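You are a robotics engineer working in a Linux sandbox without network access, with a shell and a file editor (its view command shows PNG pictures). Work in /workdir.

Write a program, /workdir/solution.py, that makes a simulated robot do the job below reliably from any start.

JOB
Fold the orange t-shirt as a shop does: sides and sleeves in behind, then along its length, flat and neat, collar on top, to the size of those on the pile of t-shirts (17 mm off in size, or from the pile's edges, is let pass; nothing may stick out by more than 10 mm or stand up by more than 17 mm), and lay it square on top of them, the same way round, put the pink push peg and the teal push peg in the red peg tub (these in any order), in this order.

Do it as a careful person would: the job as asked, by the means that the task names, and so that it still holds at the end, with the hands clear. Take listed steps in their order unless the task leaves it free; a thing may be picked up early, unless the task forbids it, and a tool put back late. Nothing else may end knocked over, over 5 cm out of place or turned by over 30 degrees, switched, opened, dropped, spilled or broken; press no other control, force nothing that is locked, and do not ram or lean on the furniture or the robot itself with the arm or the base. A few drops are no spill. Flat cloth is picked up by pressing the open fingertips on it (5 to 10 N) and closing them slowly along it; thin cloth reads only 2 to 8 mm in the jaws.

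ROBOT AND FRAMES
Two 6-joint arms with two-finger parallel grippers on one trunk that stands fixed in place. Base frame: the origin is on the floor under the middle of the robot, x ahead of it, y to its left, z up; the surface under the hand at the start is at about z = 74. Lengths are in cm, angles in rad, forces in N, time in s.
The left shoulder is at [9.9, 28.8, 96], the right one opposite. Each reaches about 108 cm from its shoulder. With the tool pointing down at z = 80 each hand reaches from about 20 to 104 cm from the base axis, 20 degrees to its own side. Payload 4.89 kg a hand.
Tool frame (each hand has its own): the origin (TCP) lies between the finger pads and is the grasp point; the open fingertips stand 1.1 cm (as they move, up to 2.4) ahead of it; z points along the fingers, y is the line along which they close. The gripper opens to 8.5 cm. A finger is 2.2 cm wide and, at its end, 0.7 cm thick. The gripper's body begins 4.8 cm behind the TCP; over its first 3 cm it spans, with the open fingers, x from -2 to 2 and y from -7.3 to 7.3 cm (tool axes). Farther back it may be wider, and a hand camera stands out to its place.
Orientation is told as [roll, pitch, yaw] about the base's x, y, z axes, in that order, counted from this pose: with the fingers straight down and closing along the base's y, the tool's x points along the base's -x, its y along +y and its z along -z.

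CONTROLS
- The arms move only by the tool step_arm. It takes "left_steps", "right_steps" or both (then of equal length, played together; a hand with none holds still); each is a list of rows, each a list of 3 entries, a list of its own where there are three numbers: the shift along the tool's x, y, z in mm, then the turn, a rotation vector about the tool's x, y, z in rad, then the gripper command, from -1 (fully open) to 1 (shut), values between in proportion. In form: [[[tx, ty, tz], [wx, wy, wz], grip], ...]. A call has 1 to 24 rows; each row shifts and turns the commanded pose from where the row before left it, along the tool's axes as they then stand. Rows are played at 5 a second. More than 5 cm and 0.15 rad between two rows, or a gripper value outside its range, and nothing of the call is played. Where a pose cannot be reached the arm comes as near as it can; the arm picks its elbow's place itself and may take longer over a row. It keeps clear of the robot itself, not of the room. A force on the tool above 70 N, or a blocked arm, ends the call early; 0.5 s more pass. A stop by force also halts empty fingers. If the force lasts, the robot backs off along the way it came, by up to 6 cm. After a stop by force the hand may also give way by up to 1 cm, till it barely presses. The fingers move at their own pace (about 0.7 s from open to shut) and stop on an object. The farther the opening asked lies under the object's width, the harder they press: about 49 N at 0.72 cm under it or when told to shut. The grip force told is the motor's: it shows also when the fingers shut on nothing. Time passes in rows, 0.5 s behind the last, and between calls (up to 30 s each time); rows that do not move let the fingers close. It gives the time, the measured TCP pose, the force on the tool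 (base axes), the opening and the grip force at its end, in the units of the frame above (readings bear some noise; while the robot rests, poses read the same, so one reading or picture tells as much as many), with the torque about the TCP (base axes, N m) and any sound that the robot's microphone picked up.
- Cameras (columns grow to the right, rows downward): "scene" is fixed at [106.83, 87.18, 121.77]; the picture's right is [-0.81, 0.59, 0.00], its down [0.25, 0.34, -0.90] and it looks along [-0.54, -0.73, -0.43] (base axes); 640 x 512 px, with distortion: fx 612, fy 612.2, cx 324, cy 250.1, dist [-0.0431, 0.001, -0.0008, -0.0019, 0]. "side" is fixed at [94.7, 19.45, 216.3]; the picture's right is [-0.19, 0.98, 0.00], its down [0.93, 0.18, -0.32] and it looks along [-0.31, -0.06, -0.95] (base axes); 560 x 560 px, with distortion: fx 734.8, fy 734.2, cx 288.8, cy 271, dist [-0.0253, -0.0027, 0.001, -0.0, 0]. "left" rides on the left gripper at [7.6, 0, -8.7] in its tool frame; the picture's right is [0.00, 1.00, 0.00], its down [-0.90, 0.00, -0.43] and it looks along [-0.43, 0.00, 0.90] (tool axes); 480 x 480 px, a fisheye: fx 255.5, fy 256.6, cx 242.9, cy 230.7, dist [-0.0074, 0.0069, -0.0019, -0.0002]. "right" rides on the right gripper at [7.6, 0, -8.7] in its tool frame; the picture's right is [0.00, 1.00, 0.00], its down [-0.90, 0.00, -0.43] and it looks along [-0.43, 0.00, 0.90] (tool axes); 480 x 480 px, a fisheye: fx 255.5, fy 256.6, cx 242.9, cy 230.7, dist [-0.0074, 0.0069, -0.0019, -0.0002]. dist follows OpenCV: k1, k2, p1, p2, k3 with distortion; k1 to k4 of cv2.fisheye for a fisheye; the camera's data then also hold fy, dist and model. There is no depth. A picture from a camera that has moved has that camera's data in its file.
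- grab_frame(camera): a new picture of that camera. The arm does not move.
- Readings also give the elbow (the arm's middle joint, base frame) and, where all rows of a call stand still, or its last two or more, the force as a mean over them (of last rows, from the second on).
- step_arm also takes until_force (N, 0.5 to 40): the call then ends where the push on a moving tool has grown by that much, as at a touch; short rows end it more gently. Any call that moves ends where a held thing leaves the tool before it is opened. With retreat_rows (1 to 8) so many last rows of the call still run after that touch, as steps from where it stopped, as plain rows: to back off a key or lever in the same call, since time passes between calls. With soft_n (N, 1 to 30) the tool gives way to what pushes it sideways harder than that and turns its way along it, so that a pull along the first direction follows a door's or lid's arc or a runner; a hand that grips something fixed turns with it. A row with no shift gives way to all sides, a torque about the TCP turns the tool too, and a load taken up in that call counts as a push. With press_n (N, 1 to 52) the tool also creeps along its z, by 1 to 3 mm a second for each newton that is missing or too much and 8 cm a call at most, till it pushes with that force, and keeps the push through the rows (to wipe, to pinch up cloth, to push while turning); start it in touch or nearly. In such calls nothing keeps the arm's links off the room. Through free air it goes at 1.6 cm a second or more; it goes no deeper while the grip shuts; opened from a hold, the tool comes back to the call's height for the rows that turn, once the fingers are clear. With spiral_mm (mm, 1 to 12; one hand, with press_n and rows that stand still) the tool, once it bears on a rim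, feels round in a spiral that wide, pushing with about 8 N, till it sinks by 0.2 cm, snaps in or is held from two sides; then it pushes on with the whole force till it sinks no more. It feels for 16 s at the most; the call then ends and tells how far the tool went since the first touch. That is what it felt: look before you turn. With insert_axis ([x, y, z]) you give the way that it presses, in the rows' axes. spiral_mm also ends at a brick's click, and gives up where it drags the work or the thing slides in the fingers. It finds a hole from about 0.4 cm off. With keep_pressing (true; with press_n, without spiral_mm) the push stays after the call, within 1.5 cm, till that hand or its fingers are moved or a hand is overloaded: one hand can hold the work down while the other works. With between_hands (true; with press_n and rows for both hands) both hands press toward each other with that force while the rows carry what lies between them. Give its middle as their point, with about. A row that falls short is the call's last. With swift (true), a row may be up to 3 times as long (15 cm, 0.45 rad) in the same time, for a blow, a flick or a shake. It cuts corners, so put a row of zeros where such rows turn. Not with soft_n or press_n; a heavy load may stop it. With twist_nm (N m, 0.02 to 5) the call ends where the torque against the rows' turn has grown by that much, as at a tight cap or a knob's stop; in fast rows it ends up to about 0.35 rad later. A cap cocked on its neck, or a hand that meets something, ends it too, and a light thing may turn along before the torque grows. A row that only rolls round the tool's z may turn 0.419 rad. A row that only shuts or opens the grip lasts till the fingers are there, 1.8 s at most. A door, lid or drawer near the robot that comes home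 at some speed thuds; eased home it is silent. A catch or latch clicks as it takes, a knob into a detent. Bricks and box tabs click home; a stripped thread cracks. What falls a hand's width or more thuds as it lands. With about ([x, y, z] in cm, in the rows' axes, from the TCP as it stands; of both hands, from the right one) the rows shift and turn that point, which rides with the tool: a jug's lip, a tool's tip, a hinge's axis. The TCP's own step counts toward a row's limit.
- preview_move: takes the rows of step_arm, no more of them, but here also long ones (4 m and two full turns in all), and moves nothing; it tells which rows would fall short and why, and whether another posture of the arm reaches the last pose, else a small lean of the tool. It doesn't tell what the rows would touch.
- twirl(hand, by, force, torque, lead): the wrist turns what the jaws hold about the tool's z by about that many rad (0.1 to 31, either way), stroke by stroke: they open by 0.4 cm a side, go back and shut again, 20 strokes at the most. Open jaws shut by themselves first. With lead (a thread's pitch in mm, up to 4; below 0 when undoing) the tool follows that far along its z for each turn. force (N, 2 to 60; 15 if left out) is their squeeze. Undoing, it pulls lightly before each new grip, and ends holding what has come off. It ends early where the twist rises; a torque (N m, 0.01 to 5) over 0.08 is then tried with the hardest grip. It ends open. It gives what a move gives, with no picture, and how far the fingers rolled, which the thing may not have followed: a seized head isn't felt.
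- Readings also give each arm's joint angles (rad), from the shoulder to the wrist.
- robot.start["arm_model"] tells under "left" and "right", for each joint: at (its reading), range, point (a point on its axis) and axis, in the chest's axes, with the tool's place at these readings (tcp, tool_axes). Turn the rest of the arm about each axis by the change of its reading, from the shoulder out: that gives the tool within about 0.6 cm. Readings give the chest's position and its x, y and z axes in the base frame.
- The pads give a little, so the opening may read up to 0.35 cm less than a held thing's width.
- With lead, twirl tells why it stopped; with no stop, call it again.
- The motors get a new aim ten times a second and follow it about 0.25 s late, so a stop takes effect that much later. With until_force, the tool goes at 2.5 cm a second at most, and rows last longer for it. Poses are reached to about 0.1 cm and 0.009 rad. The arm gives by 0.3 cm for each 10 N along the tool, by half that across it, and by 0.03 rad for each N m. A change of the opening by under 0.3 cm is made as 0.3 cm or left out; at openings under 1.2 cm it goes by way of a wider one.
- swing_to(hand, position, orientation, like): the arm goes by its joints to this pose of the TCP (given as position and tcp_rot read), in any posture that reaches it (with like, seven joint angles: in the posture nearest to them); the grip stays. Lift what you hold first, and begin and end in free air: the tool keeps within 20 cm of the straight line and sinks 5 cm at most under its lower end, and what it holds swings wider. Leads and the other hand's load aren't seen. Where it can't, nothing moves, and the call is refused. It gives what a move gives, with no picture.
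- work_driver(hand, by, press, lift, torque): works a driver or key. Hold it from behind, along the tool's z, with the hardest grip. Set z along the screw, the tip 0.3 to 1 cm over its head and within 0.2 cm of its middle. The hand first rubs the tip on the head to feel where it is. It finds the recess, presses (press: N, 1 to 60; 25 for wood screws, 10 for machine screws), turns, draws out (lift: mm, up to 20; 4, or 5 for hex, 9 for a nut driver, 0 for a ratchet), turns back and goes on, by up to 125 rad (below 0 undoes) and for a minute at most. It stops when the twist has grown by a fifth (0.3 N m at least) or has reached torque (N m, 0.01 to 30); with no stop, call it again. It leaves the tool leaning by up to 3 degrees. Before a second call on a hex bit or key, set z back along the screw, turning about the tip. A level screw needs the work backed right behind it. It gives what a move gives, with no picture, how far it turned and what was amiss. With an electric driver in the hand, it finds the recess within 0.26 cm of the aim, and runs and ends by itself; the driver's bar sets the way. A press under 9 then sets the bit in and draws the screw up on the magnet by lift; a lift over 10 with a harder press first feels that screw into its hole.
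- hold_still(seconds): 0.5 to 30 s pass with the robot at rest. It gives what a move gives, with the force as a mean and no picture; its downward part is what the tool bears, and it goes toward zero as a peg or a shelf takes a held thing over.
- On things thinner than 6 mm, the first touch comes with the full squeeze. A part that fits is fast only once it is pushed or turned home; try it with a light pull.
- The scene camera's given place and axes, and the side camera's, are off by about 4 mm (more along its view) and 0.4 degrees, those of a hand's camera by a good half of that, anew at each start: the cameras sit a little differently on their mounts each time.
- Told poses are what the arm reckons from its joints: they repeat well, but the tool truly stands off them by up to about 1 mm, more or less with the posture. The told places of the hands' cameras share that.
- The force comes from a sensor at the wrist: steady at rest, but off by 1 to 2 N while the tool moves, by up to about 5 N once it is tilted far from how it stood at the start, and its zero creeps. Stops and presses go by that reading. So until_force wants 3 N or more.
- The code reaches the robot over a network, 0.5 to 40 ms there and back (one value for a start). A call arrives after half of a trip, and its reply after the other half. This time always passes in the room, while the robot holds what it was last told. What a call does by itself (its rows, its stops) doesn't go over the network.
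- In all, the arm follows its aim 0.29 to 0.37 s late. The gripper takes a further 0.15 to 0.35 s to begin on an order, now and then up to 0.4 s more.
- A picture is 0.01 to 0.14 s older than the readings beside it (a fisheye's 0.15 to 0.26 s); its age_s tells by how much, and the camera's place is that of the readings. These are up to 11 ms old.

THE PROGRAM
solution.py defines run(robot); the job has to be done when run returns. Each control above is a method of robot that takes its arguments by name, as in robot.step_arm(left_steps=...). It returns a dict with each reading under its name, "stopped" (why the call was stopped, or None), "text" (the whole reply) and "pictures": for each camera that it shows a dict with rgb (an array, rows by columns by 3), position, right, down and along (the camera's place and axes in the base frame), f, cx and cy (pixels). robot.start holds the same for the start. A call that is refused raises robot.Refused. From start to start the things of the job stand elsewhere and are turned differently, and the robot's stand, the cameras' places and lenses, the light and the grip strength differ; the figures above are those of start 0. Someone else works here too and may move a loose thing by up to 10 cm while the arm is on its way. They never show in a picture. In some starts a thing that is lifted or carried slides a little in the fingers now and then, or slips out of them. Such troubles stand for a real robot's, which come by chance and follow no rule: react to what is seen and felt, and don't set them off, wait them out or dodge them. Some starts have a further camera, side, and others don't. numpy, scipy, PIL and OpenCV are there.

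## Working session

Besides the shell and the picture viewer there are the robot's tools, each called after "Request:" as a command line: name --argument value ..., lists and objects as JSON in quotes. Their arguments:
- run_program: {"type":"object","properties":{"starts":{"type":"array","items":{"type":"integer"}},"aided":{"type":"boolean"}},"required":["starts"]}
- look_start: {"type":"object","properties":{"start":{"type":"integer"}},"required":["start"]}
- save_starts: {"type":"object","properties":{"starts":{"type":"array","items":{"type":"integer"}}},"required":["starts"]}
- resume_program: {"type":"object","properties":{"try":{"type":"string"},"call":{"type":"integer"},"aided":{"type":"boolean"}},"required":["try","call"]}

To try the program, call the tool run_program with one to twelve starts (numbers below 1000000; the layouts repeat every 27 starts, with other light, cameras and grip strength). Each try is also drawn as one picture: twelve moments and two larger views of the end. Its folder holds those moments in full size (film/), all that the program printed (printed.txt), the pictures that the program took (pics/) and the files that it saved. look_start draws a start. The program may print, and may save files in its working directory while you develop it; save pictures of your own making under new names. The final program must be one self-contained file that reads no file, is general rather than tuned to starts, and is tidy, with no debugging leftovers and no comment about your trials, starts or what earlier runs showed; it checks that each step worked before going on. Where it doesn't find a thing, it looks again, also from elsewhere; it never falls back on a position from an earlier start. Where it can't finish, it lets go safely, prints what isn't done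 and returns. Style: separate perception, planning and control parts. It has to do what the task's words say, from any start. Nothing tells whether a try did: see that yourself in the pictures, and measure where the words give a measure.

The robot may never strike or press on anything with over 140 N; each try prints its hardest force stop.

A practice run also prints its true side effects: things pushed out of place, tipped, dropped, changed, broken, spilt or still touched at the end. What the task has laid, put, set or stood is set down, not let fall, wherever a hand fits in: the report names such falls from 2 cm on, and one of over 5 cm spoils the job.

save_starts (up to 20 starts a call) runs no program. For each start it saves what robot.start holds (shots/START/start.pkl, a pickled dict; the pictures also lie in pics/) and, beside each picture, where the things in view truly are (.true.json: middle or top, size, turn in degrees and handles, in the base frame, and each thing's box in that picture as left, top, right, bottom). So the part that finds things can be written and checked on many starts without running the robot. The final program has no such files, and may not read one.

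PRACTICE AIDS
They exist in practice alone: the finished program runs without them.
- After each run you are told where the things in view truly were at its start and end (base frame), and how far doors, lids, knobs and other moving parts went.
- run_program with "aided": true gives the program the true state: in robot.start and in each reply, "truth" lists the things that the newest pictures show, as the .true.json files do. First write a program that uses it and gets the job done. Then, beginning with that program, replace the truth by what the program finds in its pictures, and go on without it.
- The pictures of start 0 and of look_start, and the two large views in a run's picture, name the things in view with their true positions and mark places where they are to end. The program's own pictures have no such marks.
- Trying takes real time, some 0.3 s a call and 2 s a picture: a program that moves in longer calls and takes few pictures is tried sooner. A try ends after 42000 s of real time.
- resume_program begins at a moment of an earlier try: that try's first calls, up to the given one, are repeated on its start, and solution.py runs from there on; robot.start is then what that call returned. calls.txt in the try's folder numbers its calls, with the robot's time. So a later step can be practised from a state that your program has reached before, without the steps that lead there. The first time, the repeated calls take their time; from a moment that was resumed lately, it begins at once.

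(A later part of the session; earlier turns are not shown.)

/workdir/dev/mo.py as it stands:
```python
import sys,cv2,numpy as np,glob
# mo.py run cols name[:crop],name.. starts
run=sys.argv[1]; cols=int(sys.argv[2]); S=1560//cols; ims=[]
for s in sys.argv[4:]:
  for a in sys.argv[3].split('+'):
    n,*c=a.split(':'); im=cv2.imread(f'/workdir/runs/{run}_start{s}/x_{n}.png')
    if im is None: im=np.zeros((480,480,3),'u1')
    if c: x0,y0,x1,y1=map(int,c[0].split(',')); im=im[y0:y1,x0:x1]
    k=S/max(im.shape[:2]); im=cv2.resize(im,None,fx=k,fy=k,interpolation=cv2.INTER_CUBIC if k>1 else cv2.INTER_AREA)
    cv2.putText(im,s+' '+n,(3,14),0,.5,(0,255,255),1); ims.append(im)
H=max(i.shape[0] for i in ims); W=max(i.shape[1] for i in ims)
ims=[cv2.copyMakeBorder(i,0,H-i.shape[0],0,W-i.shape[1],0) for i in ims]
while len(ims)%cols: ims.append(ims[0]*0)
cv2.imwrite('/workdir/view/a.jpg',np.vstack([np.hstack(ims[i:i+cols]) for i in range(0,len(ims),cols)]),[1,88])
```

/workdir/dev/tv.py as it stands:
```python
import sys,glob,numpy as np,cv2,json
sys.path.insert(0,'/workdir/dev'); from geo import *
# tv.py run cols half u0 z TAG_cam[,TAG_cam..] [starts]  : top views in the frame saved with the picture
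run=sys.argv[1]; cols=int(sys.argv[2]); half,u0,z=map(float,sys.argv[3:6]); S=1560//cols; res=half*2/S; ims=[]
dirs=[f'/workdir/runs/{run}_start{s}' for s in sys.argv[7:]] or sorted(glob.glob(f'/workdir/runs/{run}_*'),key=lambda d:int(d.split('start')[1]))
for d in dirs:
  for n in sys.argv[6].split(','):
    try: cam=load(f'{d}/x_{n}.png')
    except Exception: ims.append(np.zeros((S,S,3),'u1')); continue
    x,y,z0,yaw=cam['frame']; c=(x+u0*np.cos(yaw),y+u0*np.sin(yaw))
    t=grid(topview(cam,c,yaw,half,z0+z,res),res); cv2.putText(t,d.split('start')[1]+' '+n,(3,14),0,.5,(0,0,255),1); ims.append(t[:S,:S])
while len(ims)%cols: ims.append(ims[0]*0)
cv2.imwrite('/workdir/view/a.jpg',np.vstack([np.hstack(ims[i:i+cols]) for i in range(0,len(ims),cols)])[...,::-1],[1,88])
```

View /workdir/view/a.jpg

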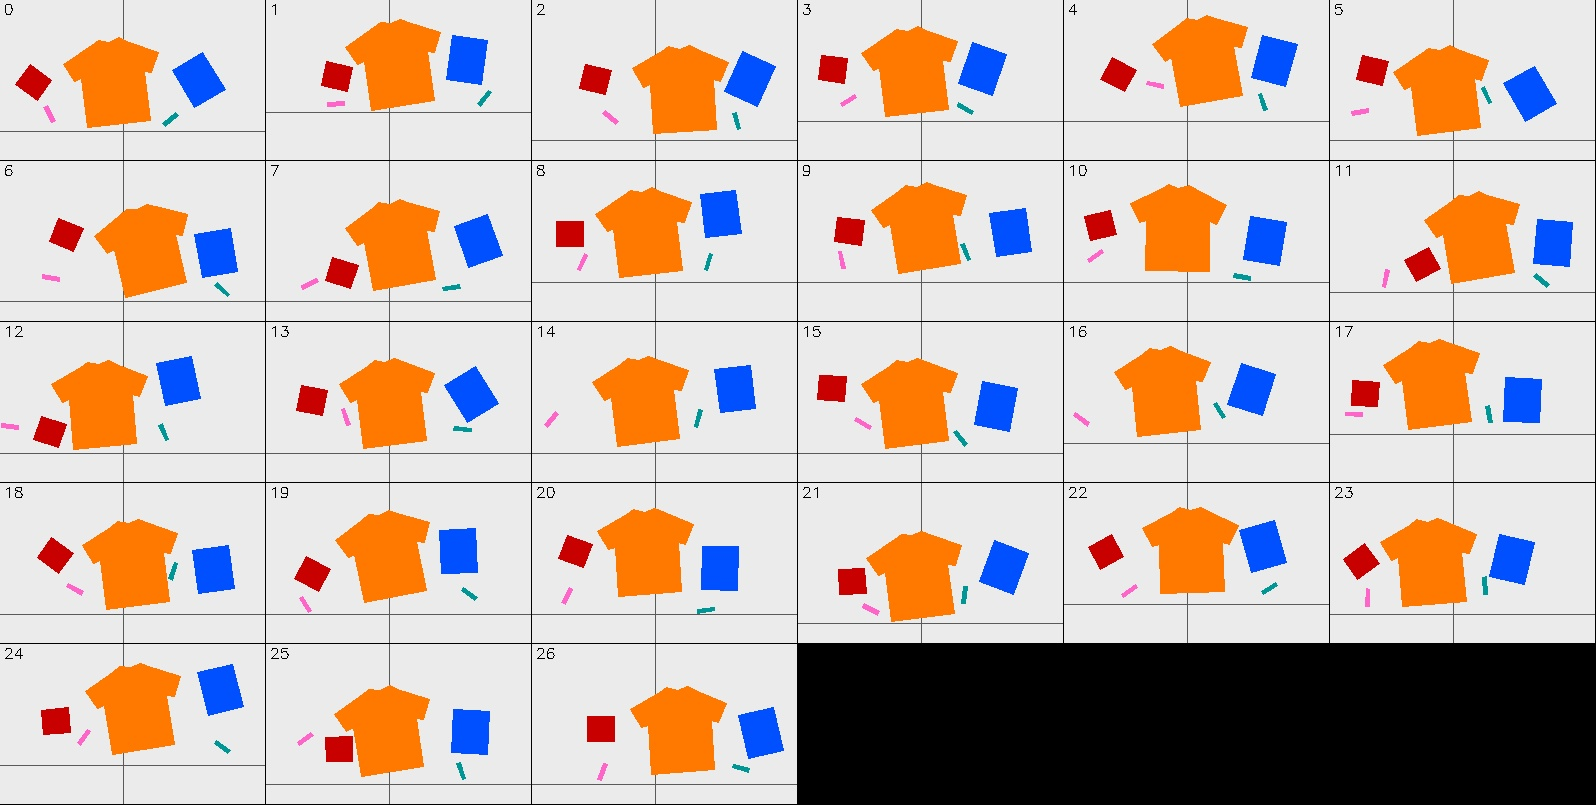

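```bash
cd /workdir; cat runs/013_start0/x_S0_left.json | cut -c1-900; echo; grep -v '^ t=' runs/013_start0/log.txt | cut -c1-260 | head -50; grep '^ t=' runs/013_start0/log.txt | awk '{print $1, $(NF-15), $(NF-14), $(NF-1), $NF}' | head -60 | tr '\n' ';'; python3 dev/mo.py 013 4 S0_left+S0_right+A4_left+A4_right 0 16 7
```

```text
{"position": [60.33, 31.87, 117.03], "right": [0.0021, 1.0, 0.0008], "down": [0.9032, -0.0022, 0.4292], "along": [0.4292, -0.0003, -0.9032], "f": 255.5, "cx": 242.9, "cy": 230.7, "fy": 256.6, "dist": [-0.0074, 0.0069, -0.0019, -0.0002], "model": "fisheye", "age_s": 0.212, "truth": [{"name": "orange t-shirt", "centre": [72.7, 5.3, 74.2], "corners": [[87.1, -18.4, 74.3], [81.1, 31.7, 74.3], [47.7, 19.0, 74.2], [51.7, -14.0, 74.2]], "top_z": 74.8, "own_corners": [[47.7, 19.0, 74.2], [51.7, -14.0, 74.2], [87.1, -18.4, 74.3], [81.1, 31.7, 74.3]], "lies_open": 1.0, "neck": [92.8, 7.7, 74.2]}, {"name": "pink push peg", "centre": [55.0, 38.9, 74.8], "size": [9.0, 2.0, 1.7], "yaw": 28.0, "tilt": 0, "foot_top_z": [74.0, 75.7]}, {"name": "red peg tub", "top": [71.6, 47.3, 74.4], "size": [12.8, 11.8], "yaw": -126.0}, {"name": "teal push peg", "centre": [51.9, -24.8, 74.8], "size": [9.0, 2.0, 1.7], "

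0 {'a': 9.3} {'c': 9.4, 'skew': 0, 'us': 33} {'pitch': 0.7} {'slide': 1.5, 'back': 0.6, 'jaws': 4}
# S0 T14 own [[0.0, 16.6, 0.2], [-0.0, -16.6, 0.2], [34.6, -25.2, 0.3], [34.7, 25.2, 0.3]] cor [[34.6, -25.2, 0.3], [34.7, 25.2, 0.3], [0.0, 16.6, 0.2], [-0.0, -16.6, 0.2]] neck [43.4, -0.0, 0.2] mid [23.2, 0.0, 0.2] top 0.8 1.0 {}
# S1 T24 own [[0.0, 16.6, 0.2], [-0.0, -16.6, 0.2], [34.6, -25.2, 0.3], [34.7, 25.2, 0.3]] cor [[34.6, -25.2, 0.3], [34.7, 25.2, 0.3], [0.0, 16.6, 0.2], [-0.0, -16.6, 0.2]] neck [43.4, -0.0, 0.2] mid [23.2, 0.0, 0.2] top 0.8 1.0 {}
option 19 ['flip_movesthe arms would meet -2.3 11', 'flip_movesthe arms would meet -1.5 11', 'flip_movesthe arms would meet -2.3 11']
plan right -1 [91.46015633  5.73735072 74.        ] 192.0
-- A {'right': ([0.15, 0.01, -0.0], 3.2), 'left': ([0.0, 0.0, 0.0], 0.12)} {'right': ([0.04, 0.52, 0.0], 0.21), 'left': ([0.41, 0.22, 0.0], -2.93)}
# A0 T68 own [[40.0, -22.1, 0.2], [43.0, 11.0, 0.2], [9.3, 22.7, 0.3], [4.7, -27.5, 0.3]] cor [[9.3, 22.7, 0.3], [4.7, -27.5, 0.3], [40.0, -22.1, 0.2], [43.0, 11.0, 0.2]] neck [-1.7, -1.6, 0.2] mid [18.4, -3.5, 0.2] top 0.8 1.0 {}
# A1 T719 own [[40.2, -20.7, 0.2], [42.8, 9.6, 0.4], [8.7, 21.4, 0.2], [5.0, -26.4, 0.2]] cor [[8.7, 21.4, 0.2], [5.0, -26.4, 0.2], [40.2, -20.7, 0.2], [42.8, 9.6, 0.4]] neck [-1.7, -0.5, 0.2] mid [18.5, -2.9, 0.3] top 2.1 0.99 {}
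# A2 T1099 own [[1.5, -34.8, 9.7], [1.7, -37.6, 29.0], [35.2, -31.2, 21.4], [33.9, -26.0, 2.3]] cor [[1.5, -34.8, 9.7], [1.8, -38.0, 30.2], [44.5, -26.0, 21.8], [43.2, -23.9, 32.3]] neck [42.7, -25.6, 26.9] mid [23.8, -30.8, 23.6] top 36.5 0.12 {}
# A3 T1388 own [[-0.0, -14.3, 0.2], [0.2, 2.7, 2.1], [34.3, -6.2, 0.7], [34.4, -23.8, 0.3]] cor [[-0.1, 8.1, 2.3], [-0.0, -15.4, 0.3], [34.4, -23.8, 0.3], [42.2, 8.0, 1.4]] neck [43.0, 0.4, 0.2] mid [23.0, -2.5, 0.5] top 3.6 0.76 {}
# A4 T1450 own [[-0.0, -14.3, 0.2], [0.5, 2.9, 1.8], [34.3, -6.2, 0.6], [34.4, -23.8, 0.3]] cor [[0.5, 9.4, 0.9], [-0.0, -15.3, 0.7], [34.4, -23.8, 0.3], [41.7, 8.4, 2.3]] neck [43.0, 0.3, 0.2] mid [23.1, -2.5, 0.4] top 2.3 0.77 {}
-- B {'left': ([0.0, 0.0, 0.0], 0.18), 'right': ([0.0, 0.0, 0.0], 0.18)} {'left': ([0.14, 0.4, 0.0], 0.18), 'right': ([-0.09, 0.49, 0.0], 0.18)}
# B0 T1465 own [[-0.0, -16.6, 0.2], [0.0, 0.5, 1.8], [34.1, -7.7, 0.6], [34.6, -25.3, 0.3]] cor [[-0.1, 7.1, 0.9], [0.0, -17.7, 0.7], [34.6, -25.3, 0.3], [41.1, 7.2, 2.3]] neck [42.6, -0.9, 0.2] mid [22.8, -4.3, 0.4] top 2.3 0.77 {}
# B1 T1914 own [[-0.2, -15.5, 0.1], [-0.1, -0.7, 1.8], [33.9, -8.7, 0.6], [34.7, -24.3, 0.1]] cor [[-0.3, 6.2, 0.8], [-0.1, -15.9, 1.1], [34.7, -24.3, 0.1], [41.5, 5.9, 1.7]] neck [42.4, -1.9, 0.2] mid [22.7, -5.2, 0.4] top 2.3 0.74 {}
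# B2 T2176 own [[0.0, -10.5, 3.8], [-0.2, -0.5, 1.8], [33.9, -8.7, 0.6], [31.1, -10.2, 8.4]] cor [[-0.1, 6.4, 0.7], [-0.0, -11.3, 4.6], [41.3, -11.6, 0.1], [41.5, 5.9, 1.7]] neck [42.4, -1.9, 0.2] mid [22.6, -3.5, 1.5] top 10.9 0.56 {}
# B3 T2333 own [[-0.0, -6.4, 2.1], [-0.2, -0.2, 1.8], [33.8, -8.4, 0.9], [31.4, -0.1, 1.6]] cor [[-0.2, 6.7, 0.5], [-0.3, -9.2, 0.2], [41.9, -9.6, 0.3], [41.4, 6.0, 1.6]] neck [42.4, -1.9, 0.2] mid [22.5, -1.7, 0.8] top 4.3 0.48 {}
# B4 T2452 own [[0.8, -3.6, 1.6], [-0.2, -0.2, 1.8], [33.9, -8.4, 0.8], [31.3, -0.5, 1.5]] cor [[-0.2, 6.7, 0.5], [-0.1, -9.4, 0.2], [42.0, -9.5, 0.2], [41.4, 6.2, 1.7]] neck [42.3, -1.8, 0.2] mid [22.5, -1.7, 0.8] top 4.3 0.49 {}
-- C {'left': ([0.05, -0.28, 0.0], -1.4), 'right': ([-0.04, 0.33, 0.0], 1.69)} {'left': ([0.74, -0.16, 0.0], -1.4), 'right': ([0.64, 0.4, 0.0], 1.74)}
# C0 T2465 own [[0.9, -2.2, 1.6], [-0.1, 1.1, 1.8], [34.1, -6.7, 0.8], [31.4, 1.2, 1.5]] cor [[-0.1, 8.0, 0.5], [0.1, -8.0, 0.2], [42.2, -7.7, 0.2], [41.5, 8.0, 1.7]] neck [42.4, -0.0, 0.2] mid [22.6, -0.1, 0.8] top 4.3 0.49 {}
# C1 T3138 own [[0.2, -2.1, 1.7], [-1.0, 1.8, 1.8], [32.9, -6.6, 0.8], [30.2, 1.4, 1.6]] cor [[0.1, 7.4, 0.3], [1.0, -8.0, 0.1], [41.1, -7.6, 0.2], [40.3, 8.1, 1.7]] neck [41.3, 0.2, 0.2] mid [21.5, -0.0, 0.8] top 4.2 0.48 {}
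# C2 T3269 own [[19.1, -1.9, 16.2], [17.3, 2.2, 15.6], [32.9, -6.6, 0.7], [30.2, 1.4, 1.5]] cor [[17.1, 8.3, 1.7], [16.5, -8.2, 1.9], [41.1, -7.6, 0.2], [40.2, 8.2, 1.7]] neck [41.3, 0.2, 0.2] mid [25.4, -0.1, 3.8] top 16.5 0.3 {}
# C3 T3454 own [[39.4, -2.4, 3.9], [40.0, 3.3, 3.7], [33.0, -6.6, 0.5], [30.2, 1.5, 1.4]] cor [[21.1, 8.4, 1.7], [21.5, -8.1, 1.6], [41.1, -7.5, 0.3], [40.2, 8.3, 1.4]] neck [41.3, 0.2, 0.2] mid [30.3, -0.0, 1.4] top 5.0 0.25 {}
# C4 T3568 own [[41.3, -2.5, 1.1], [41.4, 2.2, 0.5], [33.0, -6.6, 0.6], [30.2, 1.5, 1.4]] cor [[21.0, 8.4, 1.7], [21.4, -8.1, 1.6], [40.8, -7.8, 0.9], [40.3, 9.0, 0.6]] neck [41.3, 0.1, 0.2] mid [30.5, -0.1, 1.3] top 4.6 0.25 {}
-- T {'left': ([0.05, -0.28, 0.0], -1.4), 'right': ([-0.05, 0.28, 0.0], 1.74)} {'left': ([0.26, -0.37, 0.0], -1.05), 'right': ([-0.14, 0.24, 0.0], 2.09)}
# T0 T3578 own [[11.5, 46.7, -5.1], [9.8, 42.3, -5.7], [20.7, 47.7, -5.6], [20.5, 39.1, -4.8]] cor [[26.8, 29.5, -4.5], [32.1, 45.1, -4.6], [13.8, 51.5, -5.3], [8.5, 35.5, -5.6]] neck [10.6, 44.3, -6.0] mid [20.7, 40.7, -4.9] top -1.6 0.25 {}
# T1 T3837 own [[11.4, 46.7, -5.3], [9.9, 42.3, -5.7], [20.6, 47.5, -5.6], [20.3, 39.0, -4.7]] cor [[26.4, 29.3, -4.6], [31.9, 44.8, -4.7], [14.2, 51.4, -5.9], [8.4, 35.7, -5.9]] neck [10.6, 44.1, -6.0] mid [20.6, 40.6, -4.9] top -2.1 0.24 {}
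# T2 T4199 own [[2.3, 9.6, 11.9], [-6.0, -3.9, 20.1], [12.7, 11.8, -4.4], [4.6, 11.0, -2.1]] cor [[14.9, 18.7, -5.5], [2.0, 21.8, -6.0], [-6.3, -2.9, 20.7], [-3.2, -8.0, 20.5]] neck [6.9, 19.9, -6.0] mid [3.6, 7.4, 4.1] top 23.2 0.25 {}
# T3 T4383 own [[8.3, 4.8, 2.9], [15.7, -3.6, 4.5], [12.7, 11.5, -4.6], [4.7, 10.7, -1.9]] cor [[18.4, -8.0, 1.8], [11.1, 21.1, -6.0], [-1.4, 19.3, -4.5], [7.0, -4.1, 0.2]] neck [6.3, 19.4, -6.0] mid [7.9, 6.7, -0.2] top 6.5 0.29 {}
# T4 T4464 own [[8.2, 4.9, 3.0], [20.8, -2.0, 2.2], [12.7, 11.5, -4.6], [4.7, 10.7, -1.9]] cor [[21.2, -6.5, 1.5], [11.1, 21.1, -6.0], [-1.4, 19.2, -4.5], [6.9, -4.2, 0.2]] neck [6.3, 19.4, -6.0] mid [7.9, 6.8, -0.3] top 6.4 0.3 {}
# T5 T4476 own [[8.2, 4.9, 3.0], [20.8, -2.0, 2.2], [12.7, 11.5, -4.6], [4.7, 10.7, -1.9]] cor [[21.2, -6.5, 1.5], [11.1, 21.1, -6.0], [-1.4, 19.2, -4.5], [6.9, -4.2, 0.2]] neck [6.3, 19.4, -6.0] mid [7.9, 6.8, -0.3] top 6.4 0.3 {}
t=2.4 0.0] w8.53 w8.53 g0;t=4.8 0.5] w8.53 w8.53 g0;t=12.5 0.7] w8.53 w3.23 g0;t=15.2 0.1] w3.16 w3.23 g0;t=16.6 0.6] w3.16 w3.23 g0;t=18.3 6.9] w3.20 w3.23 g0;t=26.8 6.1] w0.44 w0.27 g49;t=32.5 0.3] w0.41 w0.27 g48;t=36.0 -0.4] w0.41 w0.27 g49;t=41.6 -0.7] w0.41 w0.27 g49;t=42.9 -0.9] w0.41 w0.27 g49;t=44.9 -1.2] w2.21 w2.18 g0;t=50.3 0.3] w8.30 w8.30 g0;t=52.9 -0.3] w2.58 w2.65 g0;t=54.3 0.1] w2.58 w2.65 g0;t=56.0 7.7] w2.65 w2.65 g1;t=64.5 7.8] w0.31 w0.17 g48;t=67.0 -0.5] w0.31 w0.17 g49;t=69.7 -1.0] w0.31 w0.14 g49;t=71.9 -0.9] w2.41 w2.45 g0;t=73.6 0.0] w8.53 w8.53 g0;t=77.1 1.1] w2.75 w2.86 g0;t=78.5 1.3] w2.75 w2.86 g0;t=80.2 2.4] w2.75 w2.86 g1;t=92.5 6.6] w0.44 w0.17 g49;t=95.4 0.3] w0.20 w0.17 g49;t=98.7 0.5] w0.20 w0.17 g49;t=100.7 -1.1] w2.41 w2.35 g0;t=102.8 -0.1] w8.53 w8.53 g0;t=104.4 0.8] w4.01 w4.05 g0;t=105.8 1.2] w4.01 w4.05 g0;t=107.5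 1.4] w4.01 w4.05 g0;t=109.8 2.9] w0.17 w0.48 g10;t=115.4 0.2] w0.17 w0.48 g10;t=117.2 0.6] w0.17 w0.48 g10;t=121.6 0.6] w0.17 w0.48 g10;t=123.8 0.7] w2.96 w2.96 g0;t=127.2 0.3] w8.53 w2.96 g0;t=130.3 0.0] w8.53 w8.53 g0;t=133.7 0.4] w8.53 w8.53 g0;
```

View /workdir/view/a.jpg

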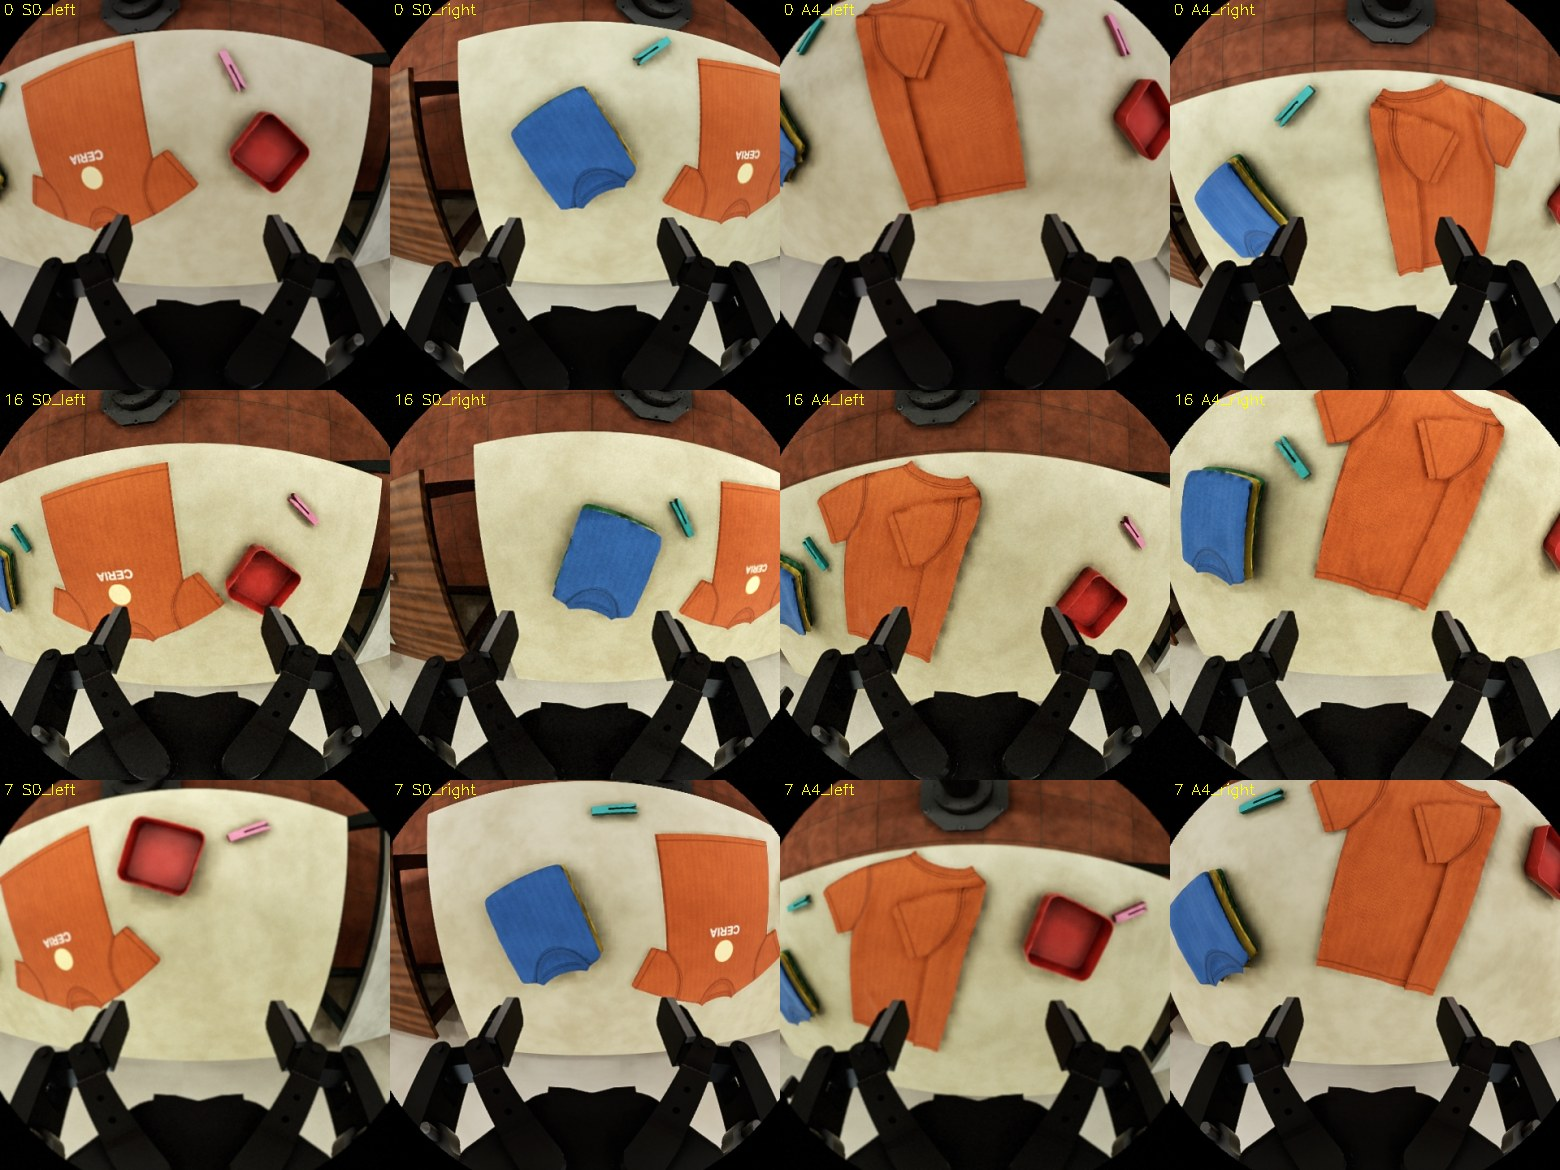

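```bash
cd /workdir; for s in 0 5 12 13 16 20 23 32 59 7 86 9; do echo "== $s"; grep -B1 -A1 -E '^# [ABCT]1' runs/013_start$s/log.txt | grep '^ t=' | sed -E 's/\[[^]]*\] \[[^]]*\] //g' | tr '\n' ';' | sed -E 's/F\[[^]]*\]//g'; echo; done; sed -n 1,200p runs/013_start0/calls.txt | cut -c1-200 | grep step_arm | tail -14
```

```text
== 0
 t=26.8  | l  w0.44 g11 | r  w0.27 g49; t=32.5  | l  w0.41 g9 | r  w0.27 g48; t=64.5  | l  w0.31 g9 | r  w0.17 g48; t=67.0  | l  w0.31 g8 | r  w0.17 g49; t=92.5  | l  w0.44 g5 | r  w0.17 g49; t=95.4  | l  w0.20 g48 | r  w0.17 g49; t=109.8  | l  w0.17 g48 | r  w0.48 g10; t=115.4  | l  w0.17 g49 | r  w0.48 g10;
== 5
 t=28.2  | l  w0.44 g6 | r  w0.33 g53; t=33.8  | l  w0.29 g53 | r  w0.33 g53; t=61.8  | l  w0.29 g53 | r  w0.20 g52; t=64.3  | l  w0.29 g53 | r  w0.20 g53; t=87.0  | l  w0.52 g6 | r  w0.44 g6; t=90.0  | l  w0.33 g53 | r  w0.44 g6; t=109.6  | l  w0.00 g43 | r  w0.44 g10; t=115.2  | l  w0.00 g42 | r  w0.36 g6;
== 12
 t=27.2  | l  w0.49 g6 | r  w0.43 g11; t=32.8  | l  w0.43 g4 | r  w0.35 g8; t=59.6  | l  w0.00 g34 | r  w0.23 g43; t=62.2  | l  w0.00 g35 | r  w0.23 g43; t=81.1  | l  w0.00 g35 | r  w0.00 g27; t=84.0  | l  w0.00 g34 | r  w0.00 g28; t=105.2  | l  w0.67 g6 | r  w0.00 g32; t=110.8  | l  w0.43 g43 | r  w0.00 g32;
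== 13
 t=24.4  | l  w0.32 g55 | r  w0.32 g55; t=30.0  | l  w0.32 g54 | r  w0.32 g54; t=64.6  | l  w0.36 g6 | r  w0.15 g20; t=67.9  | l  w0.21 g54 | r  w0.15 g19; t=86.3  | l  w0.21 g55 | r  w0.25 g54; t=88.9  | l  w0.15 g55 | r  w0.25 g54; t=110.0  | l  w0.44 g8 | r  w0.15 g55; t=115.9  | l  w0.21 g55 | r  w0.15 g55;
== 16
 t=24.0  | l  w0.43 g9 | r  w0.33 g51; t=29.7  | l  w0.40 g8 | r  w0.33 g51; t=59.2  | l  w0.33 g51 | r  w0.20 g50; t=62.6  | l  w0.33 g51 | r  w0.17 g51; t=83.4  | l  w0.40 g9 | r  w0.56 g5; t=86.7  | l  w0.36 g7 | r  w0.26 g50; t=102.9  | l  w0.00 g41 | r  w0.40 g51; t=106.6  | l  w0.00 g40 | r  w0.36 g51;
== 20
 t=19.3  | l  w0.28 g51 | r  w0.32 g51; t=25.1  | l  w0.28 g51 | r  w0.32 g51; t=57.5  | l  w0.20 g50 | r  w0.00 g41; t=60.1  | l  w0.20 g50 | r  w0.00 g41; t=86.4  | l  w0.52 g5 | r  w0.24 g50; t=89.4  | l  w0.28 g51 | r  w0.24 g51; t=108.3  | l  w0.00 g41 | r  w0.16 g50; t=113.9  | l  w0.00 g41 | r  w0.16 g50;
== 23
 t=30.1  | l  w0.48 g4 | r  w0.44 g6; t=35.6  | l  w0.32 g44 | r  w0.27 g44; t=67.0  | l  w0.27 g44 | r  w0.48 g13; t=70.4  | l  w0.23 g43 | r  w0.48 g12; t=91.8  | l  w0.21 g44 | r  w0.40 g6; t=94.8  | l  w0.21 g44 | r  w0.17 g44; t=110.3  | l  w0.48 g6 | r  w0.67 g13; t=114.7  | l  w0.32 g44 | r  w0.61 g11;
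== 32
 t=27.2  | l  w0.43 g6 | r  w0.49 g6; t=32.7  | l  w0.32 g47 | r  w0.43 g5; t=63.8  | l  w0.43 g6 | r  w0.19 g9; t=67.2  | l  w0.43 g6 | r  w0.19 g8; t=94.3  | l  w0.49 g6 | r  w0.24 g46; t=97.2  | l  w0.27 g47 | r  w0.19 g47; t=117.5  | l  w0.27 g21 | r  w0.24 g47; t=123.3  | l  w0.24 g20 | r  w0.19 g47;
== 59
 t=28.1  | l  w0.44 g6 | r  w0.48 g6; t=34.0  | l  w0.27 g54 | r  w0.32 g54; t=67.0  | l  w0.44 g10 | r  w0.24 g54; t=69.5  | l  w0.41 g10 | r  w0.24 g54; t=92.9  | l  w0.36 g16 | r  w0.15 g54; t=95.5  | l  w0.36 g16 | r  w0.15 g54; t=114.5  | l  w0.15 g54 | r  w0.20 g54; t=120.3  | l  w0.15 g54 | r  w0.20 g54;
== 7
 t=26.4  | l  w0.44 g6 | r  w0.44 g8; t=32.0  | l  w0.29 g57 | r  w0.44 g7; t=63.6  | l  w0.44 g9 | r  w0.16 g57; t=67.1  | l  w0.40 g8 | r  w0.16 g57; t=90.3  | l  w0.23 g56 | r  w0.40 g6; t=93.0  | l  w0.23 g57 | r  w0.23 g56; t=119.4  | l  w0.56 g12 | r  w0.44 g56; t=123.2  | l  w0.52 g10 | r  w0.40 g57;
== 86
 t=26.3  | l  w0.44 g6 | r  w0.33 g53; t=31.9  | l  w0.29 g53 | r  w0.33 g53; t=62.6  | l  w0.44 g7 | r  w0.20 g53; t=65.2  | l  w0.44 g6 | r  w0.20 g53; t=87.3  | l  w0.52 g6 | r  w0.44 g8; t=90.4  | l  w0.33 g53 | r  w0.44 g7; t=116.9  | l  w0.64 g8 | r  w0.23 g53; t=122.7  | l  w0.36 g53 | r  w0.23 g53;
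== 9
 t=22.7  | l  w0.43 g6 | r  w0.47 g7; t=28.2  | l  w0.28 g48 | r  w0.43 g6; t=59.0  | l  w0.40 g6 | r  w0.09 g48; t=61.7  | l  w0.40 g6 | r  w0.09 g48; t=82.8  | l  w0.43 g11 | r  w0.19 g48; t=86.0  | l  w0.37 g8 | r  w0.19 g48; t=101.6  | l  w0.12 g48 | r  w0.25 g48; t=105.5  | l  w0.12 g48 | r  w0.25 g48;
72 98.7 s step_arm
77 100.7 s step_arm
78 102.8 s step_arm
83 104.4 s step_arm
86 105.8 s step_arm
87 107.5 s step_arm
88 109.8 s step_arm
91 115.4 s step_arm
92 117.2 s step_arm
97 121.6 s step_arm
102 123.8 s step_arm
103 127.2 s step_arm
104 130.3 s step_arm
108 133.7 s step_arm
```

```bash
cd /workdir; python3 dev/tv.py 013 4 25 21 0.5 B4_side; for s in 0 5 7 9 12 13 16 20 23 32 59 86; do echo $s $(head -1 runs/013_start$s/log.txt | cut -c1-110) $(grep -E '^# (A4|B4|C4)' runs/013_start$s/log.txt | sed -E 's/.*top ([0-9.]+).*/\1/' | tr '\n' ' '); done
```

```text
0 0 {'a': 9.3} {'c': 9.4, 'skew': 0, 'us': 33} {'pitch': 0.7} {'slide': 1.5, 'back': 0.6, 'jaws': 4} 2.3 4.3 4.6
5 5 {} {} {} {} 1.9 3.7 4.7
7 7 {'roll': 0.8} {'roll': 0.8} {'short': 2.5} {'jaws': 5, 'back': 2, 'pitch': 0.4} 2.0 3.4 4.6
9 9 {} {} {'short': 1} {'jaws': 3, 'back': 0.8, 'pitch': -0.5, 'brush': 1} 2.2 3.1 5.2
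12 12 {'uf': 41.2} {'over': 0.8} {'spread': 7.6, 'short': 2} {'spread': 7.6, 'back': 2.2, 'jaws': 4} 4.3 5.2 4.7
13 13 {} {'inset': 0.8} {'inset': 0.8} {'force': 10, 'brush': 2} 2.0 4.2 5.5
16 16 {'uf': 39.6} {'peak': 1} {'peak': 0.95} {'jaws': 4, 'back': 1.4, 'r0': 0.15, 'drag': 1} 2.1 3.3 5.3
20 20 {'jaws': 2.6} {'us': 30.5} {'short': 2} {'jaws': 2.8, 'back': 1.8, 'drag': 4} 2.2 3.6 5.5
23 23 {} {'us': 33.2} {} {'jaws': 4, 'back': 1.2, 'slide': -1.2} 2.2 3.0 4.0
32 32 {'bulge': 0.5} {'roll': 0} {'pitch': 0} {'pitch': -0.3, 'brush': 0} 1.9 3.2 5.0
59 59 {'bulge': 3.5, 'drag': 3} {'peak': 0.7} {'peak': 0.7} {'jaws': 4.5, 'back': 0.6} 1.9 3.6 5.1
86 86 {'roll': 0} {'jaws': 3.2, 'inset': 0} {'short': 0.6} {'pitch': 0.4, 'brush': 0} 1.9 3.2 3.9
```

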